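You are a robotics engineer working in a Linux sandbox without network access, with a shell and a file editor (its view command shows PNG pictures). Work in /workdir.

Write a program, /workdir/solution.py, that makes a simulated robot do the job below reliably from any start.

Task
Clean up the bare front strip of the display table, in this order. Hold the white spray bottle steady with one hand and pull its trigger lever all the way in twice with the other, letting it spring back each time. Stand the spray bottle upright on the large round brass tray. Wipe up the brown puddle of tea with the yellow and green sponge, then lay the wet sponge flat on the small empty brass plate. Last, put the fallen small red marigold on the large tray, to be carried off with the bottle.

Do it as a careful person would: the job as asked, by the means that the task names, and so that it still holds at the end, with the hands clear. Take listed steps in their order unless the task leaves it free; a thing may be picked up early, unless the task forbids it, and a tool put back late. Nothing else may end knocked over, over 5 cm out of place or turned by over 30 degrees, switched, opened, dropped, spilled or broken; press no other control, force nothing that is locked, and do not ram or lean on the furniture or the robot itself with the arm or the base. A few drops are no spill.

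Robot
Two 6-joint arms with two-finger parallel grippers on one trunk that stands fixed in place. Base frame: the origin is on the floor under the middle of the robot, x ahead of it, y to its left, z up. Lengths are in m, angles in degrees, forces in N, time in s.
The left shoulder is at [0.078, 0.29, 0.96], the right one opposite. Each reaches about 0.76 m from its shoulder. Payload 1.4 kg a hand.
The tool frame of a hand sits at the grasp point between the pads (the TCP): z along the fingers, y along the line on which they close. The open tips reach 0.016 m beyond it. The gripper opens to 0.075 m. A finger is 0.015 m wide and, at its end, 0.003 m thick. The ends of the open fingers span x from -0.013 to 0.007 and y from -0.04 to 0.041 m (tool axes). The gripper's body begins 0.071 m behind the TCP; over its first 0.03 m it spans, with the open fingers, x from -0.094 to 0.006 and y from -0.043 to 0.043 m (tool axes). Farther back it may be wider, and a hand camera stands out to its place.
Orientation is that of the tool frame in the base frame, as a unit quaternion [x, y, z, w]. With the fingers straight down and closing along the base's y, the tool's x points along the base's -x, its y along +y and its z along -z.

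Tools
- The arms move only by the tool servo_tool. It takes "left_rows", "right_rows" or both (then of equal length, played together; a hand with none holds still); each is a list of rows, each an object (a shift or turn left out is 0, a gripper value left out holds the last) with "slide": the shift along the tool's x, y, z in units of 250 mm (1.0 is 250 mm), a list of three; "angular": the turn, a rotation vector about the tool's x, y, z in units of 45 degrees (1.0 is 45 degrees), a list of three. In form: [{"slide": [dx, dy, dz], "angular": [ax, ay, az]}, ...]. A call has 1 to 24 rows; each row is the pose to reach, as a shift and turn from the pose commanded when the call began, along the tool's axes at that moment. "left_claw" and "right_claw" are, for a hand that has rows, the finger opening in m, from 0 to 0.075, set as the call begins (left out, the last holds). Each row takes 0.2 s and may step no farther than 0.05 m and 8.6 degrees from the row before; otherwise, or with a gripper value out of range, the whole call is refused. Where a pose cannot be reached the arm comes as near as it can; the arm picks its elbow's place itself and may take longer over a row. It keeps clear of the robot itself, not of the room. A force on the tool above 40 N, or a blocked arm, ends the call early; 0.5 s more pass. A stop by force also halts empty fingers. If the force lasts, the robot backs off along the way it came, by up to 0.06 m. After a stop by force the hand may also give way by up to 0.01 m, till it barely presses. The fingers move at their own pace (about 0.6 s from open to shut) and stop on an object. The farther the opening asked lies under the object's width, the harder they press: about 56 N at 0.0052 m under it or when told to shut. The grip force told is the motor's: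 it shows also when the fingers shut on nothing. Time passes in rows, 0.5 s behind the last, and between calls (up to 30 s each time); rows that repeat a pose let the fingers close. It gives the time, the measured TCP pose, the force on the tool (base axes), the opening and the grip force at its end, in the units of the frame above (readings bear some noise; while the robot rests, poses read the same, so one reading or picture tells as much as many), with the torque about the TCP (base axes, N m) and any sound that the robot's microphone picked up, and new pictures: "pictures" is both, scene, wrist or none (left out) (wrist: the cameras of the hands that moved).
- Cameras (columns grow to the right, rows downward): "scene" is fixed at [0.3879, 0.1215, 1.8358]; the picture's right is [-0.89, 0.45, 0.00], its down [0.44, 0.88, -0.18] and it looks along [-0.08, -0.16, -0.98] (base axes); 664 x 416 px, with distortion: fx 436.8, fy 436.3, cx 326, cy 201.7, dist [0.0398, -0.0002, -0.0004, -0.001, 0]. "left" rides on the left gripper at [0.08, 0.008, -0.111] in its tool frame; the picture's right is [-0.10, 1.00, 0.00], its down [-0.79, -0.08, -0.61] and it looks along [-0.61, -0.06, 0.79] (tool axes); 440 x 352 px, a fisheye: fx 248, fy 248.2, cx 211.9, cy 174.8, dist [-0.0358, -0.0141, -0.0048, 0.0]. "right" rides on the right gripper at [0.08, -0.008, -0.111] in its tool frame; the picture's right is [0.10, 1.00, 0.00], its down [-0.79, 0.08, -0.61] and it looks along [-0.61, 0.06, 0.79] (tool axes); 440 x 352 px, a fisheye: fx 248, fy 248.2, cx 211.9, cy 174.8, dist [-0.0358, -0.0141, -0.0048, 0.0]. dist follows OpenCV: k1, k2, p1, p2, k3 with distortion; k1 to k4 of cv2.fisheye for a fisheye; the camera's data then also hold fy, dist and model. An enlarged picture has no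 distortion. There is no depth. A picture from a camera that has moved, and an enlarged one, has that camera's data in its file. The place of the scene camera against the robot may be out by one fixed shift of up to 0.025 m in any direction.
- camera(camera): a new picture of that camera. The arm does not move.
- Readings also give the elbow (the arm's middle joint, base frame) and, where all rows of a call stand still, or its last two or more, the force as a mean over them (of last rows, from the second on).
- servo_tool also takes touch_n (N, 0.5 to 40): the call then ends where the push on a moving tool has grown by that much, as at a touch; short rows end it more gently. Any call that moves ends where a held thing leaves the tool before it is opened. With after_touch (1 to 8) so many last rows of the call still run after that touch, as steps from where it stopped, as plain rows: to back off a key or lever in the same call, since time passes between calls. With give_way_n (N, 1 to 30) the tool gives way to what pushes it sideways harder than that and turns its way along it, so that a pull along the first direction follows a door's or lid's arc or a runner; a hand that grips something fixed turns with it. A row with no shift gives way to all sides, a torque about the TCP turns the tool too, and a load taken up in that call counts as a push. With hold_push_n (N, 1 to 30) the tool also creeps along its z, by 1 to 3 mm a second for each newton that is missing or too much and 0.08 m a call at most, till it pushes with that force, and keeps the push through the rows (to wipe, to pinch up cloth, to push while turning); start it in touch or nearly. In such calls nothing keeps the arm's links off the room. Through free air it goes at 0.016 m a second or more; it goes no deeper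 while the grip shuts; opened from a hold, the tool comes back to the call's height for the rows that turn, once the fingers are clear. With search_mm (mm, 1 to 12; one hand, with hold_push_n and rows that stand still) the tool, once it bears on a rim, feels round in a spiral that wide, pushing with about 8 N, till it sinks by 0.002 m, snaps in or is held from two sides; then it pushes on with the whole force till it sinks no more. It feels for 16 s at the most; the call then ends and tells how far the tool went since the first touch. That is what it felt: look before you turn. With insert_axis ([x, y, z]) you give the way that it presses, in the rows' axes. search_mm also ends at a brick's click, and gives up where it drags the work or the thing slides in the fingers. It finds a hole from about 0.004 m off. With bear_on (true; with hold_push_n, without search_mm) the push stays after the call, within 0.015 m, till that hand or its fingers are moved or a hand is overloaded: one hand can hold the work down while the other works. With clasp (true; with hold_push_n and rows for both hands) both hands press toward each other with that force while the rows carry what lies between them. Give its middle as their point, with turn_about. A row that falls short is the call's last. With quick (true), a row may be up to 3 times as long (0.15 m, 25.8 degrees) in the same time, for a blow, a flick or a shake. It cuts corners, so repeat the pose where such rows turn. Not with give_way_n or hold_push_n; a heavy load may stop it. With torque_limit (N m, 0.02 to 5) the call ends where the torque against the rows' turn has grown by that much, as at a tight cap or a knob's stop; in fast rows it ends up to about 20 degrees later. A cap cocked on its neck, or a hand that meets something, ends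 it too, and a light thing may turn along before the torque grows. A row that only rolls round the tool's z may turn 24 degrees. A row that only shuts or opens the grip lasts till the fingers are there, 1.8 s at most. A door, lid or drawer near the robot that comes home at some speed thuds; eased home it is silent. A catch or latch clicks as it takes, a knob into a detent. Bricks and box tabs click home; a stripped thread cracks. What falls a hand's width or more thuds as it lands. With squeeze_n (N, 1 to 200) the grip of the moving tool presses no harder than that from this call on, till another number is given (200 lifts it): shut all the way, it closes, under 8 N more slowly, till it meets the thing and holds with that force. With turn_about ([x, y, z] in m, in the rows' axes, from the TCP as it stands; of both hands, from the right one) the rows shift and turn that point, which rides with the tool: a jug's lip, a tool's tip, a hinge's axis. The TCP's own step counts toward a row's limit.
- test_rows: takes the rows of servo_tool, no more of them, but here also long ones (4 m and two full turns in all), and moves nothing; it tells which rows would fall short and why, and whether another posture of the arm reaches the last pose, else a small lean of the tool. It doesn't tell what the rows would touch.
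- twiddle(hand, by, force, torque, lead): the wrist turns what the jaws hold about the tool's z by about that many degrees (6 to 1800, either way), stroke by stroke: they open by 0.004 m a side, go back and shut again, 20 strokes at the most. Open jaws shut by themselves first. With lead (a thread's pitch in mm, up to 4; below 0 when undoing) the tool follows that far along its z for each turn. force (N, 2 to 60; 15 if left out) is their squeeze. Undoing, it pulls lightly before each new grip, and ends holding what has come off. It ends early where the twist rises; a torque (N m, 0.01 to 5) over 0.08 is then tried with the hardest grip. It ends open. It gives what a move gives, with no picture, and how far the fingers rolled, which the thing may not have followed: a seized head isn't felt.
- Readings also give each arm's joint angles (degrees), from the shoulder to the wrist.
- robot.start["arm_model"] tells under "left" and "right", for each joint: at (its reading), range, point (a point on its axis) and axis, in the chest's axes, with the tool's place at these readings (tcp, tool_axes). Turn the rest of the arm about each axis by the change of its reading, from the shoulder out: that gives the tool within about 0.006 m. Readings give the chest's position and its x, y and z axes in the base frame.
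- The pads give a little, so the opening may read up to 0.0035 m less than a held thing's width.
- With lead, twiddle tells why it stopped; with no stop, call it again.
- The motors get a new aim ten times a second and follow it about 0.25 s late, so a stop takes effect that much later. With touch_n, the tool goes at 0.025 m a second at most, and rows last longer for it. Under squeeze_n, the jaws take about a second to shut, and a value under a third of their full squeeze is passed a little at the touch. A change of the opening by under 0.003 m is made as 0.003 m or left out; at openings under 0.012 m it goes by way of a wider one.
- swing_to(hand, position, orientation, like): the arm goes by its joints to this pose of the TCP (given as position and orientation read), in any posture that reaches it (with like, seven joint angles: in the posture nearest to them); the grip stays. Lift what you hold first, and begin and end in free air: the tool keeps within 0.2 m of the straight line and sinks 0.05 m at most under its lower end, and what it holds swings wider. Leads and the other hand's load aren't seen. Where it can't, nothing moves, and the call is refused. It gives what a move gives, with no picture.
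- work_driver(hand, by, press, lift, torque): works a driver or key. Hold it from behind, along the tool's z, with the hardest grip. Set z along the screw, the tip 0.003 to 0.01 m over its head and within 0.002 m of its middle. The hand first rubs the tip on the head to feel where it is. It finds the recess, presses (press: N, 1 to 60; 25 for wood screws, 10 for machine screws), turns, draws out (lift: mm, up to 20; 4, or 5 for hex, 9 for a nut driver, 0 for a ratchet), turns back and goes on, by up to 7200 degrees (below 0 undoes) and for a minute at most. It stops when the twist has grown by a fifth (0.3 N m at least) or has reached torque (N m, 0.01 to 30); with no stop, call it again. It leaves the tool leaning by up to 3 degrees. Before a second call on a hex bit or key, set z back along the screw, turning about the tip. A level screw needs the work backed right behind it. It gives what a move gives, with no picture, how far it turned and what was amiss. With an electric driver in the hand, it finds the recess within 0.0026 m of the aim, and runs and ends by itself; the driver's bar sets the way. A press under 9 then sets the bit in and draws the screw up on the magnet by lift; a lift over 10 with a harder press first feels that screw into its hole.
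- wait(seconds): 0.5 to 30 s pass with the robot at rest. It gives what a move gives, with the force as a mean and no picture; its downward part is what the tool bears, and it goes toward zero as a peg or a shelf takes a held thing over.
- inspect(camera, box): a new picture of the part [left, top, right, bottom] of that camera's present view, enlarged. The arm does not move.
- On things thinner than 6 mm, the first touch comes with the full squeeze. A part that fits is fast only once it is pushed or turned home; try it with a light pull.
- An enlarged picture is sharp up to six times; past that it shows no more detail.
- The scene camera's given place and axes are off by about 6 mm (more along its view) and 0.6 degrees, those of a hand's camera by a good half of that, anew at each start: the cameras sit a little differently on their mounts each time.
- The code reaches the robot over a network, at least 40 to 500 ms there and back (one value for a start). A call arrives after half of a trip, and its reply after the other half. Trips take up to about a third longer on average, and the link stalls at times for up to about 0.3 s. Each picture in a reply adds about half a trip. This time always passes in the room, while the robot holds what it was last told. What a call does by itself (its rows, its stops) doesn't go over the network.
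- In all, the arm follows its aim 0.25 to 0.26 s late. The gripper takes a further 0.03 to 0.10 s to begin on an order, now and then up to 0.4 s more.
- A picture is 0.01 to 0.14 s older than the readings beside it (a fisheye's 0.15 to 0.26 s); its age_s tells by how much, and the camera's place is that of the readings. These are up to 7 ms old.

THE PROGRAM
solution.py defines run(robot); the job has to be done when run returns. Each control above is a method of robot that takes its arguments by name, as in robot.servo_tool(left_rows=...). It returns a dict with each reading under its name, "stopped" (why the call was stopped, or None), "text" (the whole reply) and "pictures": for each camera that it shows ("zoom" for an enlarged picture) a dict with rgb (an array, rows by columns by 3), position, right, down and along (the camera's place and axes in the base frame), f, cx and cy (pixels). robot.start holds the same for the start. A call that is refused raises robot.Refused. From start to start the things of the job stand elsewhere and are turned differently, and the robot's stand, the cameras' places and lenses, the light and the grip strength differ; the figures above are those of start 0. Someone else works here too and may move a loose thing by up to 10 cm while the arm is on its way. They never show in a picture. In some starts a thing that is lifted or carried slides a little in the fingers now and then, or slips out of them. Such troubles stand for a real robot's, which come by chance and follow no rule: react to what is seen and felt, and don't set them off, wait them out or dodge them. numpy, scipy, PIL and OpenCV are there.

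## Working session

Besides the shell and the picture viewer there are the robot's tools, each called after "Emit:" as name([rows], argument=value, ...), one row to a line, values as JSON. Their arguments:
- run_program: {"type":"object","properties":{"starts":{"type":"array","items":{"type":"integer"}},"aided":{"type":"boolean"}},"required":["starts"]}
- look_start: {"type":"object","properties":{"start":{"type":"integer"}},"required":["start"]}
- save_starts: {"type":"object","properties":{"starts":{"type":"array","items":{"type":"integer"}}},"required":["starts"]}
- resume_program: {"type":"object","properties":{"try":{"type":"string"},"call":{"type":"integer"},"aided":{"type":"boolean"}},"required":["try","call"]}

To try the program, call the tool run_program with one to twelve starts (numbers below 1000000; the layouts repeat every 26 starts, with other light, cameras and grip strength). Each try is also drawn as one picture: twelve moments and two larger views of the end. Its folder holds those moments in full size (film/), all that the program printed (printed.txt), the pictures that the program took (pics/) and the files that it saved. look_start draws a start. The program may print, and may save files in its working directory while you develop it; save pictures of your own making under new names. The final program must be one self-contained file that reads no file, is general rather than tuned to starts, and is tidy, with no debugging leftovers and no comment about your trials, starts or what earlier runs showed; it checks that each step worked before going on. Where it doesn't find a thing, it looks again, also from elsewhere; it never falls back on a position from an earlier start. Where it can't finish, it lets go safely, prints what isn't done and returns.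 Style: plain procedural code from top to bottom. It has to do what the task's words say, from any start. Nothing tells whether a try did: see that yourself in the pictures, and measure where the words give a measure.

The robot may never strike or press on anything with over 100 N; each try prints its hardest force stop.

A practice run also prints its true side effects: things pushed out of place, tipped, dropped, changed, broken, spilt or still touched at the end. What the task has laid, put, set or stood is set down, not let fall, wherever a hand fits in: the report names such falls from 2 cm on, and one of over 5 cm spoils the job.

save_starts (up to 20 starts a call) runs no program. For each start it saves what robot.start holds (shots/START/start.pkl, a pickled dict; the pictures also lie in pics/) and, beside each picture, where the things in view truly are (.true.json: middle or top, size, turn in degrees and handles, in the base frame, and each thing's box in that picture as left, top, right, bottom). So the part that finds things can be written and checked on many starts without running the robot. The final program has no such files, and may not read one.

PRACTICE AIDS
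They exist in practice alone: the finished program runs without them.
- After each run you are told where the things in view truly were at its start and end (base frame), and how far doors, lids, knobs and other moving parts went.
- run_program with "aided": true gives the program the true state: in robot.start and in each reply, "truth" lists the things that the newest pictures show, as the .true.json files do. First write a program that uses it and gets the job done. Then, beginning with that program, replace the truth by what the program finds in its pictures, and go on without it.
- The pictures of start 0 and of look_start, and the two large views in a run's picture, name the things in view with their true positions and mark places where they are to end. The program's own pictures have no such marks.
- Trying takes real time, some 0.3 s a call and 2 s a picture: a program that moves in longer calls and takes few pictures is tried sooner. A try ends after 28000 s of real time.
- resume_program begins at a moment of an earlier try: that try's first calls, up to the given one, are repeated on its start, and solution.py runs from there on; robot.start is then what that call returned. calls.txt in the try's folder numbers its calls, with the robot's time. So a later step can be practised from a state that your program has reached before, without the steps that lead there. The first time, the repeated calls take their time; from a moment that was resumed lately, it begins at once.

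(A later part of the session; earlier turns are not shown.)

```bash
cd /workdir && wc -l dev/p*.py && cat dev/p1_motion.py
```

```text
  207 dev/p1_motion.py
  460 dev/p2_before.py
  465 dev/p2_vision.py
  244 dev/p3_old.py
  608 dev/p3_task.py
   80 dev/p4_dev.py
    8 dev/pics.py
 2072 total
import re

import cv2
import numpy as np
from scipy import ndimage
from scipy.spatial.transform import Rotation

UP = np.array([0.0, 0.0, 1.0])
SIDE = {"left": 1.0, "right": -1.0}
JOINTS = [0, 1, 3, 4, 5, 6]
STIFFNESS = np.array([80.0, 80.0, 80.0, 10.0, 10.0, 10.0])
ORANGE, WHITE, LABEL = (255, 0, 0), (0, 255, 0), (0, 0, 255)
TABLE = 0.75
STRIP = 0.30
MARBLE_TINTS = (0.12, 0.10)
COLLAR = 0.219
BOTTLE_WEIGHT = 8.0
DISH_FLOOR = 0.0045
SPONGE = (0.09, 0.06, 0.032)
MARIGOLD_GAP = 0.056
TRAY, PLATE = (0.115, 0.02), (0.072, 0.016)

now = {}
aim = {}
room = {}
shift = {}
mount = {}
balance = {}


def heading(azimuth):
    return np.array([np.cos(np.radians(azimuth)), np.sin(np.radians(azimuth)), 0.0])


def azimuth_of(vector):
    return np.degrees(np.arctan2(vector[1], vector[0]))


def wrap(angle, period=360.0):
    return (angle + period / 2) % period - period / 2


def turn(degrees):
    """Rotation matrix of a rotation vector given in degrees."""
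    return cv2.Rodrigues(np.radians(np.asarray(degrees, float)))[0]


def turn_of(matrix):
    return Rotation.from_matrix(matrix).as_rotvec(degrees=True)


def attitude(azimuth, pitch, roll=0.0):
    """Tool axes with the fingers pointing to `azimuth`, `pitch` below level, closing sideways."""
    along = heading(azimuth) * np.cos(np.radians(pitch)) - UP * np.sin(np.radians(pitch))
    across = heading(azimuth + 90)
    return turn(roll * heading(azimuth)) @ np.column_stack([np.cross(across, along), across, along])


def tool(hand):
    return np.array(now[hand + "_position"]), Rotation.from_quat(now[hand + "_orientation"]).as_matrix()


def joints(hand):
    return np.array(now[hand + "_joint angles"])[JOINTS]


def gap(hand):
    return now[hand + "_finger_gap"]


def forward(hand, angles):
    """Tool place and axes, and each joint's point and axis, at these joint angles."""
    model = now["arm_model"][hand]
    axes, shift = np.eye(3), np.array(now["chest position"], float)
    points, hinges = [], []
    for angle, index in zip(angles, JOINTS):
        point, hinge = np.array(model["point"][index]), np.array(model["axis"][index])
        points.append(axes @ point + shift)
        hinges.append(axes @ hinge)
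        step = turn(hinge * (angle - model["at"][index]))
        shift = shift + axes @ (point - step @ point)
        axes = axes @ step
    return axes @ model["tcp"] + shift, axes @ np.array(model["tool_axes"]).T, np.array(points), np.array(hinges)


def shoulder(hand):
    return np.array(now["arm_model"][hand]["point"][0]) * [1, 1, 0]


def outward(hand, place):
    return azimuth_of(np.asarray(place) - shoulder(hand))


def inverse(hand, place, axes):
    """Joint angles for a pose, and the degrees left to the nearest joint limit (below 0: out of reach)."""
    low, high = np.array(now["arm_model"][hand]["range"])[JOINTS].T
    angles = np.array([-SIDE[hand] * outward(hand, place - 0.15 * axes[:, 2]), 30, 80, 20, 90, 0.0])
    for _ in range(40):
        at, at_axes, points, hinges = forward(hand, angles)
        error = np.r_[place - at, 0.2 * np.radians(turn_of(axes @ at_axes.T))]
        if np.linalg.norm(error) < 3e-4:
            straight_elbow = (angles[2] - 25) / 2
            return angles, min((angles - low).min(), (high - angles).min(), straight_elbow)
        jacobian = np.vstack([np.cross(hinges, at - points).T, 0.2 * hinges.T])
        step = np.degrees(jacobian.T @ np.linalg.solve(jacobian @ jacobian.T + 1e-4 * np.eye(6), error))
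        angles = np.clip(angles + step * min(1, 25 / np.abs(step).max()), low, high)
    return angles, -5 - 500 * np.linalg.norm(error)


def leeway(hand, place, axes):
    return inverse(hand, place, axes)[1]


def braced(hand, place, axes, load):
    """The pose to command so that the soft joints come to (place, axes) with `load` newtons hanging there."""
    angles = inverse(hand, place, axes)[0]
    at, at_axes, points, hinges = forward(hand, angles)
    lifted = forward(hand, angles + np.degrees(np.cross(hinges, at - points) @ (load * UP) / STIFFNESS))
    return place + lifted[0] - at, lifted[1] @ at_axes.T @ axes


def line(start, end, step, angle):
    shift, twist = end[0] - start[0], turn_of(start[1].T @ end[1])
    count = int(max(1, np.ceil(np.linalg.norm(shift) / step), np.ceil(np.linalg.norm(twist) / angle)))
    return [(start[0] + shift * part, start[1] @ turn(twist * part)) for part in np.arange(1, count + 1) / count]


def command(robot, hand, waypoints, step=0.02, angle=6.0, claw=None, **options):
    """Lead the commanded pose straight through (place, axes) waypoints. True unless the robot stopped on the way."""
    poses = []
    for start, end in zip([aim[hand], *waypoints], waypoints):
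        poses += line(start, end, step, angle)
    if claw is not None:
        options[hand + "_claw"] = claw
    while poses:
        origin, frame = aim[hand]
        options[hand + "_rows"] = [{"slide": (frame.T @ (place - origin) / 0.25).tolist(),
                                    "angular": (turn_of(frame.T @ axes) / 45).tolist()} for place, axes in poses[:24]]
        now.update({"heard": None, **robot.servo_tool(**options)})
        if now["stopped"]:
            aim[hand] = tool(hand)
            return False
        short = re.search(r"out of reach.*?row (\d+)", now["text"])
        played = int(short[1]) if short else len(poses[:24])
        aim[hand], poses = poses[played - 1], poses[played:]
    return True


def move(robot, hand, place, axes=None, **options):
    """Move by what lies between the measured pose and the goal, so that a steady sag is carried along."""
    at, at_axes = tool(hand)
    goal_axes = aim[hand][1] if axes is None else axes @ at_axes.T @ aim[hand][1]
    return command(robot, hand, [(aim[hand][0] + place - at, goal_axes)], **options)


def settle(robot, hand, place, axes, within=0.002, tries=4, step=0.015, **options):
    """Move, then correct what joint friction and the load have left over; ease off where something is in the way."""
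    if leeway(hand, place, axes) < -10:
        return False
    for _ in range(tries):
        if not move(robot, hand, place, axes, step=step, **options):
            return False
        if np.linalg.norm(tool(hand)[0] - place) < within:
            break
        if np.linalg.norm(tool(hand)[0] - aim[hand][0]) > 0.025:
            command(robot, hand, [((aim[hand][0] + 2 * tool(hand)[0]) / 3, aim[hand][1])])
            break
    return np.linalg.norm(tool(hand)[0] - place) < 0.02


def grip(robot, hand, opening, rows=5, **options):
    return command(robot, hand, [aim[hand]] * rows, claw=opening, **options)


def sweep(robot, hand, waypoints, **options):
    """Move through joint-space waypoints."""
    aim[hand], angles = tool(hand), joints(hand)
    poses = [forward(hand, angles)[:2]]
    for target in waypoints:
        fine = [forward(hand, angles + (target - angles) * part)[:2] for part in np.linspace(0, 1, 121)]
        for before, pose in zip(fine, fine[1:]):
            if np.linalg.norm(pose[0] - poses[-1][0]) > 0.04 or np.linalg.norm(turn_of(poses[-1][1].T @ pose[1])) > 8:
                poses.append(before)
        poses.append(fine[-1])
        angles = target
    return command(robot, hand, poses[1:], 0.042, 8.2, **options)


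def folded(hand, azimuth):
    """Joint angles with the hand drawn in and high, clear of all that stands on the table."""
    return inverse(hand, shoulder(hand) + 0.21 * heading(azimuth) + 1.07 * UP, attitude(azimuth, 60))[0]


def fold_to(robot, hand, azimuth, beyond=(), **options):
    facing = -SIDE[hand] * joints(hand)[0]
    return sweep(robot, hand, [folded(hand, facing), folded(hand, azimuth), *beyond], **options)


def park(robot, hand):
    return fold_to(robot, hand, 65 * SIDE[hand])


def reach(robot, hand, place, axes, rise, **options):
    """Draw the arm in, swing it round and come down to the pose from `rise` above it."""
    angles = inverse(hand, place, axes)[0]
    above = inverse(hand, place + rise * UP, axes)[0]
    return fold_to(robot, hand, -SIDE[hand] * angles[0], [above, angles], **options)
```

```bash
cd /workdir && cat dev/p2_vision.py
```

```text
def project(view, points):
    points = np.asarray(points, float) - view["position"]
    x, y, z = points @ view["right"], points @ view["down"], points @ view["along"]
    if view.get("model") == "fisheye":
        radius = np.maximum(np.hypot(x, y), 1e-9)
        angle = np.arctan2(radius, z)
        scale = angle * np.polyval([*view["dist"][::-1], 1], np.minimum(angle, 1.25) ** 2) / radius
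    else:
        z = np.maximum(z, 1e-3)
        k1, k2 = view.get("dist", (0, 0))[:2]
        scale = np.polyval([k2, k1, 1], (x * x + y * y) / (z * z)) / z
    return np.stack([view["f"] * x * scale + view["cx"], view.get("fy", view["f"]) * y * scale + view["cy"]], -1)


def scale_at(view, point):
    """Pixels to a metre at that point."""
    return np.linalg.norm(project(view, point + 0.001 * view["right"]) - project(view, point)) * 1000


def ramp(value, zero, one):
    return np.clip((value - zero) / (one - zero), 0, 1).astype(np.float32)


def tints(rgb, blur=0.7):
    """Log ratios red to green and green to blue, which shading hardly changes, and the brightness."""
    rgb = cv2.GaussianBlur(rgb.astype(np.float32), (0, 0), blur)
    logs = np.log(rgb + 8)
    return logs[..., 0] - logs[..., 1], logs[..., 1] - logs[..., 2], rgb.max(-1)


def mount_error(view, place, axes, opening):
    """How far a hand's camera sits off its given place, in tool axes, from where it sees the fingertips."""
    tips = np.array([place + axes @ [0.006, side * (opening / 2 + 0.002), 0.0145] for side in (-1, 1)])
    seen = []
    for column, row in project(view, tips).astype(int):
        window = cv2.resize(view["rgb"][row - 25:row + 45, column - 35:column + 35], None, fx=3, fy=3,
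                            interpolation=cv2.INTER_CUBIC)
        warm, _, bright = tints(window, 1.5)
        finger = bright[-30:] < np.percentile(bright[-30:], 15)
        grey = ((bright < 0.55 * bright[-30:][finger].mean() + 0.45 * np.percentile(bright[:60], 60))
                & (warm > np.median(warm[-30:][finger]) - 0.18))
        labels = ndimage.label(ndimage.binary_opening(grey, np.ones((4, 4))))[0]
        rows, columns = np.nonzero(labels == max(1, np.bincount(labels[-1], labels[-1] > 0).argmax()))
        if len(rows) < 600 or rows.min() == 0 or (rows < rows.min() + 24).sum() > 600:
            return None
        seen.append([column - 35 + (columns[rows < rows.min() + 9].mean() - 1) / 3, row - 25 + (rows.min() - 1) / 3])
    slopes = np.array([(project(view, tips - 0.001 * axis) - project(view, tips)).ravel() * 1000 for axis in axes.T])
    error = np.linalg.lstsq(slopes.T, (seen - project(view, tips)).ravel(), rcond=None)[0]
    return error if np.linalg.norm(error) < 0.016 else None


def ring(radius_x, radius_y, height, squareness=2.0, count=24):
    angles = np.linspace(0, 2 * np.pi, count, endpoint=False)
    x, y = np.cos(angles), np.sin(angles)
    norm = (np.abs(x) ** squareness + np.abs(y) ** squareness) ** (1 / squareness)
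    return np.column_stack([radius_x * x / norm, radius_y * y / norm, np.full(count, height)])


def drum(radius, low, high):
    return np.vstack([ring(radius, radius, low), ring(radius, radius, high)])


def slab(outline, width):
    return np.array([[x, side * width / 2, z] for x, z in outline for side in (-1, 1)])


def render(view, parts, place, axes):
    """Picture of convex parts at a pose, painted in their order."""
    canvas = np.zeros(view["rgb"].shape, np.uint8)
    for points, paint in parts:
        pixels = np.clip(project(view, points @ axes.T + place), -3000, 3000)
        cv2.fillConvexPoly(canvas, cv2.convexHull(np.int32(pixels * 16)), paint, cv2.LINE_AA, 4)
    return canvas.astype(np.float32) / 255


def render_bottle(view, place, axes, pulled=0.0):
    """The bottle, its origin in the middle of the collar and its x towards the nozzle."""
    ahead, _, above = axes.T @ (view["position"] - place)
    body = [(np.vstack([ring(0.053, 0.029, -COLLAR, 2.6), ring(0.053, 0.029, -0.122, 2.6)]), LABEL),
            (np.vstack([ring(0.053, 0.029, -0.122, 2.6), ring(0.046, 0.027, -0.103, 2.5),
                        ring(0.015, 0.014, -0.040)]), WHITE)]
    neck = [(drum(0.0144, -0.040, -0.0094), WHITE)]
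    collar = [(drum(0.017, -0.0094, 0.0094), ORANGE), (drum(0.011, 0.0094, 0.022), ORANGE)]
    tail = [(slab([(-0.019, 0.020), (-0.019, 0.051), (-0.031, 0.043), (-0.040, 0.012), (-0.035, 0.009)], 0.024), WHITE)]
    head = [(slab([(-0.019, 0.020), (0.0456, 0.029), (0.0456, 0.051), (-0.019, 0.051)], 0.024), WHITE)]
    nozzle = [(slab([(0.0456, 0.0335), (0.0597, 0.0335), (0.0597, 0.0473), (0.0456, 0.0473)], 0.0156), ORANGE)]
    pivot = np.array([0.0365, 0, 0.029])
    lever = [((slab(outline, 0.0134) - pivot) @ turn([0, pulled, 0]).T + pivot, ORANGE)
             for outline in ([(0.0346, 0.028), (0.0416, 0.028), (0.0489, 0.002), (0.0421, 0.002)],
                             [(0.0489, 0.002), (0.0421, 0.002), (0.0405, -0.019), (0.0453, -0.019)])]
    column = neck + collar if above > -0.0094 else collar + neck
    middle = tail + column + lever if ahead > -0.019 else lever + column + tail
    top = head + nozzle if ahead > 0.0456 else nozzle + head
    return render(view, body + middle + top if above > 0.022 + 0.14 * ahead else body + top + middle, place, axes)


def fingers_seen(view):
    """Where the camera's own fingers hide the view, 0 to 1."""
    if "hand" not in view:
        return np.zeros(view["rgb"].shape[:2], np.float32)
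    place, axes, opening = view["hand"]
    blade = np.array([[0.008, -0.001, 0.017], [-0.003, -0.001, 0.017], [0.008, 0.004, 0.017], [-0.065, -0.001, -0.05],
                      [0.011, -0.001, -0.055], [0.011, 0.03, -0.055], [-0.06, 0.03, -0.055]]) + [0, opening / 2, 0]
    return render(view, [(blade, WHITE), (blade * [1, -1, 1], WHITE)], place, axes)[..., 1]


def fit_shape(draw, evidence, weight, guess, steps, spreads, blurs):
    """Least-squares fit of the drawing `draw(values)` to the evidence, from coarse to fine.

    `spreads` says how far each value is expected to lie from its guess; `blurs` are in pixels."""
    values, steps, spreads = np.array(guess, float), np.array(steps, float), np.array(spreads, float)
    for blur in blurs:
        for _ in range(4):
            def misfit(at):
                return cv2.GaussianBlur((draw(at) - evidence) * weight, (0, 0), blur).ravel()
            residual = misfit(values)
            slopes = np.array([(misfit(values + step) - misfit(values - step)) / 2 for step in np.diag(steps)])
            normal = slopes @ slopes.T
            noise = 1.0 * blur
            prior = noise * (steps / spreads) ** 2
            change = np.linalg.solve(normal + np.diag(prior), -slopes @ residual - prior * (values - guess) / steps)
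            values += steps * change * min(1, 8 / max(np.abs(change).max(), 1e-9))
            if np.abs(change).max() < 0.15:
                break
    return values


def bottle_colours(rgb):
    """How surely each pixel is the bottle's orange, and its white."""
    red, green, blue = cv2.split(cv2.GaussianBlur(rgb.astype(np.float32), (0, 0), 0.8))
    hue = (green - blue) / np.maximum(red - blue, 1)
    orange = (ramp((red - blue) / (red + 8), 0.33, 0.47) * ramp(hue, 0.2, 0.3) * ramp(hue, 0.62, 0.52)
              * ramp(red, 60, 90))
    warm, yellow, bright = tints(rgb)
    return orange, ramp(warm + yellow, 0.21, 0.11) * ramp(np.hypot(warm, yellow), 0.24, 0.16) * ramp(bright, 90, 130)


def crop(view, points, margin, longest=200):
    """The part of a view round some points, shrunk if it is large."""
    pixels = project(view, points)
    left, top = np.maximum(pixels.min(0) - margin, 0).astype(int)
    right, bottom = np.maximum(pixels.max(0) + margin, 0).astype(int)
    rgb = view["rgb"][top:bottom, left:right]
    if min(rgb.shape[:2]) < 12:
        return None
    factor = min(1.0, longest / max(rgb.shape))
    return dict(view, rgb=cv2.resize(rgb, None, fx=factor, fy=factor, interpolation=cv2.INTER_AREA),
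                f=view["f"] * factor, fy=view.get("fy", view["f"]) * factor,
                cx=(view["cx"] - left + 0.5) * factor - 0.5, cy=(view["cy"] - top + 0.5) * factor - 0.5)


def slide_template(pairs):
    """Best total match of (evidence, template) pairs of one size, and the pixel shift that gives it."""
    rows, columns = pairs[0][0].shape
    size = (2 * rows, 2 * columns)
    score = np.fft.irfft2(sum(np.fft.rfft2(evidence, size) * np.conj(np.fft.rfft2(template, size))
                              for evidence, template in pairs), size)
    row, column = np.unravel_index(score.argmax(), size)
    return score.max(), np.array([wrap(column, size[1]), wrap(row, size[0])])


def halo(mask, width):
    size = 2 * max(1, int(width)) + 1
    return cv2.dilate(mask, np.ones((size, size))) - mask


def bottle_match(view, place, axes, pulled=0.0):
    """Overlap of the model's orange with the picture's, and the white share of its white, each 0 to 1."""
    orange, white = bottle_colours(view["rgb"])
    drawn = render_bottle(view, place, axes, pulled) * (1 - fingers_seen(view))[..., None]
    shown = (drawn[..., 0] * orange).sum()
    spilt = (halo(drawn[..., 0], 0.003 * scale_at(view, place)) * orange * (1 - drawn[..., 2])).sum()
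    return shown / (drawn[..., 0].sum() + spilt + 1), (drawn[..., 1] * white).sum() / (drawn[..., 1].sum() + 1)


def fit_bottle(view, place, yaw, spreads, pulled=0.0):
    """Refine the collar's place, the bottle's axes and the lever's angle from a near guess.

    The orange parts lead; the white ones only have to keep off what is coloured, since white and grey lie all round."""
    top = slab([(-0.04, -0.04), (-0.04, 0.051), (0.0597, -0.018), (0.0597, 0.051)], 0.034)
    view = crop(view, top @ turn(UP * yaw).T + place, 0.014 * scale_at(view, place))
    if view is None:
        return None
    sharp = scale_at(view, place) * 0.001

    def pose(values):
        return values[:3], turn([*values[4:6], 0]) @ turn(UP * values[3]), values[6]

    def draw(values):
        at, axes, angle = pose(values)
        return render_bottle(view, at, axes, angle)[..., :2]

    orange, white = bottle_colours(view["rgb"])
    label = render_bottle(view, place, turn(UP * yaw))[..., 2]
    shown = (1 - label - halo(label, 4 * sharp)) * (1 - fingers_seen(view))
    coloured = (1 - white) * ramp(tints(view["rgb"])[2], 110, 140)
    weight = np.dstack([shown * (1 - 0.25 * orange), shown * 0.7 * coloured])
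    values = fit_shape(draw, np.dstack([orange, white]), weight, [*place, yaw, 0, 0, pulled],
                       [0.001, 0.001, 0.001, 2, 2, 2, 2], spreads, np.maximum(0.8, sharp * np.array([3, 1.5, 0.7])))
    at, axes, angle = pose(values)
    return dict(place=at, yaw=values[3], lean=np.r_[values[4:6], 0], pulled=angle, match=bottle_match(view, at, axes, angle))


def bottle_from_hand(view, place, yaw):
    """The bottle as a hand's camera sees it, searched for round where it is expected."""
    small = crop(view, place[None], 1000, 150)
    orange, white = bottle_colours(small["rgb"])
    best = (-np.inf, place)
    for factor in (0.87, 0.93, 1.0, 1.07, 1.15):
        at = view["position"] + (place - view["position"]) * factor
        drawn = render_bottle(small, at, turn(UP * yaw))
        near = np.float32(render(small, [(drum(0.06, -0.05, 0.06), WHITE)], at, np.eye(3))[..., 1])
        rim = halo(drawn[..., 0], 0.004 * scale_at(small, at))
        score, shift = slide_template([(2 * orange - 1, drawn[..., 0] - 0.4 * rim),
                                       (white - 1, 0.3 * drawn[..., 1] * near)])
        score = (score - 0.4 * rim.sum()) / (drawn[..., 0].sum() + 1)
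        depth = (at - view["position"]) @ view["along"]
        if score > best[0]:
            best = (score, at + (shift[0] * view["right"] + shift[1] * view["down"]) * depth / small["f"])
    return fit_bottle(view, best[1], yaw, [0.02, 0.02, 0.02, 3, 3, 3, 0.05])


def flatten(view, corner, size, height, cell):
    """The view as seen from straight above on a level plane: rows run along x, columns along y."""
    x, y = np.meshgrid(*[corner[k] + cell * np.arange(int(size[k] / cell)) for k in (0, 1)], indexing="ij")
    pixels = project(view, np.dstack([x, y, np.full_like(x, height)])).astype(np.float32)
    return cv2.remap(view["rgb"], pixels[..., 0], pixels[..., 1], cv2.INTER_LINEAR), x, y


def patch(inside, cell, half):
    """Template from a test on offsets along x and y."""
    offsets = cell * np.arange(-int(half / cell), int(half / cell) + 1)
    return np.float32(inside(*np.meshgrid(offsets, offsets, indexing="ij")))


def mean_over(evidence, template):
    return cv2.filter2D(evidence, -1, template / template.sum(), borderType=cv2.BORDER_CONSTANT)


def find_cloth(view):
    """A place on the edge at which the cloth begins."""
    rgb, x, _ = flatten(view, (0.25, -0.5), (0.65, 1.0), TABLE, 0.004)
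    warm, yellow, bright = tints(rgb, 1.5)
    shown = bright > 0
    cloth = (shown & (warm - yellow < -0.15) & (warm < -0.05)).sum(1) / np.maximum(shown.sum(1), 60)
    return dict(place=np.array([x[np.argmax(cloth > 0.35), 0], 0, TABLE])) if cloth.max() > 0.35 else None


def strip_map(view, height, cell=0.002):
    return flatten(view, (room["cloth"] - STRIP - 0.04, -0.7), (STRIP + 0.18, 1.4), height, cell)


def bare_tints(view):
    """The tints and the brightness of the bare top in this view."""
    warm, yellow, bright = tints(flatten(view, (room["cloth"] - 0.24, -0.7), (0.21, 1.4), TABLE, 0.004)[0], 1.0)
    bare = bright >= 0.75 * np.percentile(bright[bright >= min(60, bright.max())], 75)
    return np.median(warm[bare]), np.median(yellow[bare]), np.median(bright[bare])


def colour_gains(view):
    """Gains for red, green and blue that give the bare top its own pink, whatever the camera's colour cast."""
    *cast, bright = bare_tints(view)
    warm, yellow = np.subtract(MARBLE_TINTS, cast)
    if bright > 245 or max(abs(warm), abs(yellow)) > 0.2:
        return np.ones(3)
    gains = np.exp([warm, 0, -yellow])
    return gains * min(1 / gains.min(), 245 / bright / gains[0])


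def bottle_from_above(view):
    """Places and yaws at which a white head with an orange nozzle shows, the likeliest first."""
    rgb, x, y = strip_map(view, TABLE + COLLAR + 0.049)
    orange, white = bottle_colours(rgb)
    scores = []
    yaws = np.arange(0, 360, 10)
    for yaw in yaws:
        def box(back, front, side):
            def inside(dx, dy):
                ahead = dx * heading(yaw)[0] + dy * heading(yaw)[1]
                return (ahead > back) & (ahead < front) & (np.abs(dy * heading(yaw)[0] - dx * heading(yaw)[1]) < side)
            return patch(inside, 0.002, 0.075)
        scores.append(mean_over(white, box(-0.03, 0.043, 0.011)) * mean_over(orange, box(0.047, 0.057, 0.007)))
    best, which = np.max(scores, 0), np.argmax(scores, 0)
    peaks = np.argwhere((best == ndimage.maximum_filter(best, 9)) & (best > 0.1))
    found = []
    for row, column in sorted(peaks, key=lambda peak: -best[tuple(peak)])[:12]:
        place, yaw = np.array([x[row, column], y[row, column], TABLE + COLLAR]), yaws[which[row, column]]
        near = crop(view, place[None], 0.2 * scale_at(view, place), 400)
        found.append((np.prod(bottle_match(near, place, turn(UP * yaw))) + 0.3 * best[row, column], place, yaw))
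    return [entry[1:] for entry in sorted(found, key=lambda entry: -entry[0])]


def sponge_green(rgb):
    warm, yellow, _ = tints(rgb)
    return ramp(warm, -0.07, -0.2) * ramp(yellow, 0.08, 0.17)


def marigold_red(rgb):
    warm, yellow, _ = tints(rgb)
    return ramp(warm, 0.42, 0.66) * ramp(warm - 1.5 * yellow, -0.02, 0.14)


def glare(rgb):
    return ramp(rgb.min(-1).astype(float), 230, 245)


def brass(rgb, bare):
    """How surely each pixel is brass, and how much it tells: the grey arm and white things tell nothing."""
    warm, yellow, _ = tints(rgb)
    metal = ramp(yellow - bare[1] - 0.5 * np.minimum(warm - bare[0], 0), 0.06, 0.16)
    metal *= ramp(warm, -0.25, -0.1) * ramp(warm, 0.6, 0.45)
    colourless = ramp(warm - bare[0], -0.05, -0.09) * ramp(warm - bare[0], -0.35, -0.25)
    return metal, np.maximum(metal, 1 - colourless)


def sponge_pad(low=-0.006, high=0.0):
    """The green pad, or with other heights any layer of the sponge; origin in the middle of its top."""
    corners = [np.array([x * (SPONGE[0] / 2 - 0.007), y * (SPONGE[1] / 2 - 0.007), 0]) for x in (-1, 1) for y in (-1, 1)]
    return np.vstack([drum(0.007, low, high) + corner for corner in corners])


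def dish_shape(radius, depth):
    return np.vstack([ring(radius, radius, 0, count=60), ring(radius - 0.012, radius - 0.012, -depth, count=60)])


def marigold_shape():
    return np.vstack([ring(radius, radius, height)
                      for radius, height in ((0.008, -0.011), (0.0155, -0.004), (0.0155, 0.003), (0.009, 0.011))])


def fit_solid(view, points, colours, place, yaw, spreads, blurs=(6, 3, 1)):
    """Refine the place, yaw and lean of a convex thing of one colour; `colours` gives evidence and weight."""
    view = crop(view, points @ turn(UP * yaw).T + place, 0.03 * scale_at(view, place))
    if view is None:
        return None
    evidence, weight = colours(view)
    weight = weight * (1 - fingers_seen(view)) * (ndimage.maximum_filter(view["rgb"].max(-1), 3) > 12)

    def pose(values):
        return values[:3], turn([*values[4:], 0]) @ turn(UP * values[3])

    def draw(values):
        return render(view, [(points, WHITE)], *pose(values))[..., 1]

    sharp = 0.001 * scale_at(view, place)
    values = fit_shape(draw, evidence, weight, [*place, yaw, 0, 0], [0.001, 0.001, 0.001, 2, 2, 2], spreads,
                       np.maximum(0.8, sharp * np.array(blurs)))
    drawn = draw(values)
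    spilt = (halo(drawn, 4 * sharp) * evidence * weight).sum()
    match = (drawn * evidence * weight).sum() / ((drawn * weight).sum() + spilt + 1)
    return dict(place=values[:3], yaw=values[3], lean=np.r_[values[4:], 0], match=match)


def peak(view, score, x, y, height):
    """The best place on a map, its score and its layer; only round the view's "near" if it has one."""
    if "near" in view:
        score = score * (np.hypot(x - view["near"][0], y - view["near"][1]) < 0.07)
    best = np.unravel_index(score.argmax(), score.shape)
    return np.array([x[best[-2:]], y[best[-2:]], height]), score[best], best[0]


def find_sponge(view):
    rgb, x, y = strip_map(view, TABLE + SPONGE[2], 0.003)
    green = sponge_green(rgb)
    yaws, scores = np.arange(0, 180, 10), []
    for yaw in yaws:
        def box(margin):
            return patch(lambda dx, dy: (np.abs(dx * heading(yaw)[0] + dy * heading(yaw)[1]) < SPONGE[0] / 2 + margin)
                         & (np.abs(dy * heading(yaw)[0] - dx * heading(yaw)[1]) < SPONGE[1] / 2 + margin), 0.003, 0.08)
        scores.append(mean_over(green, box(0)) - mean_over(green, box(0.016) - box(0.003)))
    place, score, which = peak(view, np.array(scores) - 0.25 * (x > room["cloth"] + 0.01), x, y, TABLE + SPONGE[2])
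    if score < 0.45:
        return None
    found = fit_solid(view, sponge_pad(), lambda part: (sponge_green(part["rgb"]), 1.0), place, yaws[which],
                      [0.02, 0.02, view_slack(view), 30, *[view_lean(view)] * 2])
    return found if found and found["match"] > 0.7 else None


def find_marigold(view):
    rgb, x, y = strip_map(view, TABLE + 0.014)
    red = marigold_red(rgb)
    score = (mean_over(red, patch(lambda dx, dy: np.hypot(dx, dy) < 0.015, 0.002, 0.016))
             - 1.5 * mean_over(red, patch(lambda dx, dy: np.abs(np.hypot(dx, dy) - 0.029) < 0.005, 0.002, 0.035)))
    place, score, _ = peak(view, score - 0.3 * (x > room["cloth"] + 0.01), x, y, TABLE + 0.012)
    if score < 0.35:
        return None
    found = fit_solid(view, marigold_shape(), lambda part: (marigold_red(part["rgb"]), 1.0), place, 0,
                      [0.02, 0.02, view_slack(view), 0.01, 0.01, 0.01], (3, 1))
    return found if found and found["match"] > (0.6 if "hand" in view else 0.4) else None


def find_dish(view, dish):
    radius, depth = dish
    bare = bare_tints(view)
    rgb, x, y = strip_map(view, TABLE + depth, 0.003)
    metal, weight = brass(rgb, bare)

    def band(evidence, inner, outer):
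        return mean_over(evidence, patch(lambda dx, dy: (np.hypot(dx, dy) >= inner) & (np.hypot(dx, dy) < outer),
                                         0.003, outer))
    votes = (2 * metal - 1) * weight * (rgb.max(-1) > 0) * (1 - glare(rgb))
    score = (band(votes, radius - 0.014, radius - 0.002) + 0.3 * band(votes, 0, radius - 0.014)
             - 1.5 * band(metal, radius + 0.005, radius + 0.017) - 0.5 * band(metal, radius + 0.017, radius + 0.04))
    place, score, _ = peak(view, score, x, y, TABLE + depth)
    if score < 0.25:
        return None

    def rim(part):
        metal, weight = brass(part["rgb"], bare)
        floor, within = (render(part, [(ring(size, size, 0), WHITE)], place, np.eye(3))[..., 1]
                         for size in (radius - 0.025, radius - 0.005))
        return metal, weight * (1 - floor) * (1 - within * glare(part["rgb"]))
    found = fit_solid(view, dish_shape(radius, depth), rim, place, 0,
                      [0.02, 0.02, view_slack(view), 0.01, *[view_lean(view)] * 2])
    return found if found and found["match"] > 0.55 else None


def without(view, *solids):
    """The view with the camera's own fingers and some convex solids blacked out."""
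    hidden = fingers_seen(view) + render(view, [(solid, WHITE) for solid in solids], 0, np.eye(3))[..., 1]
    return dict(view, rgb=view["rgb"] * (hidden == 0)[..., None])


def find_tray(view):
    return find_dish(view, TRAY)


def find_plate(view):
    return find_dish(view, PLATE)


def view_slack(view):
    """How far the height of a thing on the table may seem off in this view."""
    return 0.015 if "hand" in view else 1e-4


def view_lean(view):
    return 3.0 if "hand" in view else 0.01


def pillar(place, radius, height):
    """A round solid that stands on the table."""
    return drum(radius, TABLE, TABLE + height) + place * [1, 1, 0]


def tea_map(view, level):
    """Where the strip is browner than its bare top by `level`, in square millimetres, and the place of each of them."""
    rgb, x, y = flatten(view, (room["cloth"] - STRIP + 0.006, -0.7), (STRIP - 0.026, 1.4), TABLE, 0.001)
    warm, yellow, bright = tints(rgb, 1.2)
    brown = yellow - 0.75 * warm
    tea = (ndimage.minimum_filter(rgb.max(-1), 9) > 0) & (bright > 0.42 * bare_tints(view)[2]) & (bright < 250)
    if tea.any():
        tea &= brown > np.median(brown[tea]) + level
    return ndimage.binary_opening(tea, np.ones((3, 3))), np.dstack([x, y, np.full_like(x, TABLE)])


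def find_puddle(view):
    """The densest patch of tea, with the parts of it that glare cuts off."""
    tea, places = tea_map(view, 0.07)
    density = ndimage.gaussian_filter(np.float32(tea), 25)
    labels = ndimage.label(density > 0.15 * density.max())[0]
    points = places[tea & (labels == labels.flat[density.argmax()])]
    return dict(place=(points.min(0) + points.max(0)) / 2, points=points) if len(points) > 400 else None
```

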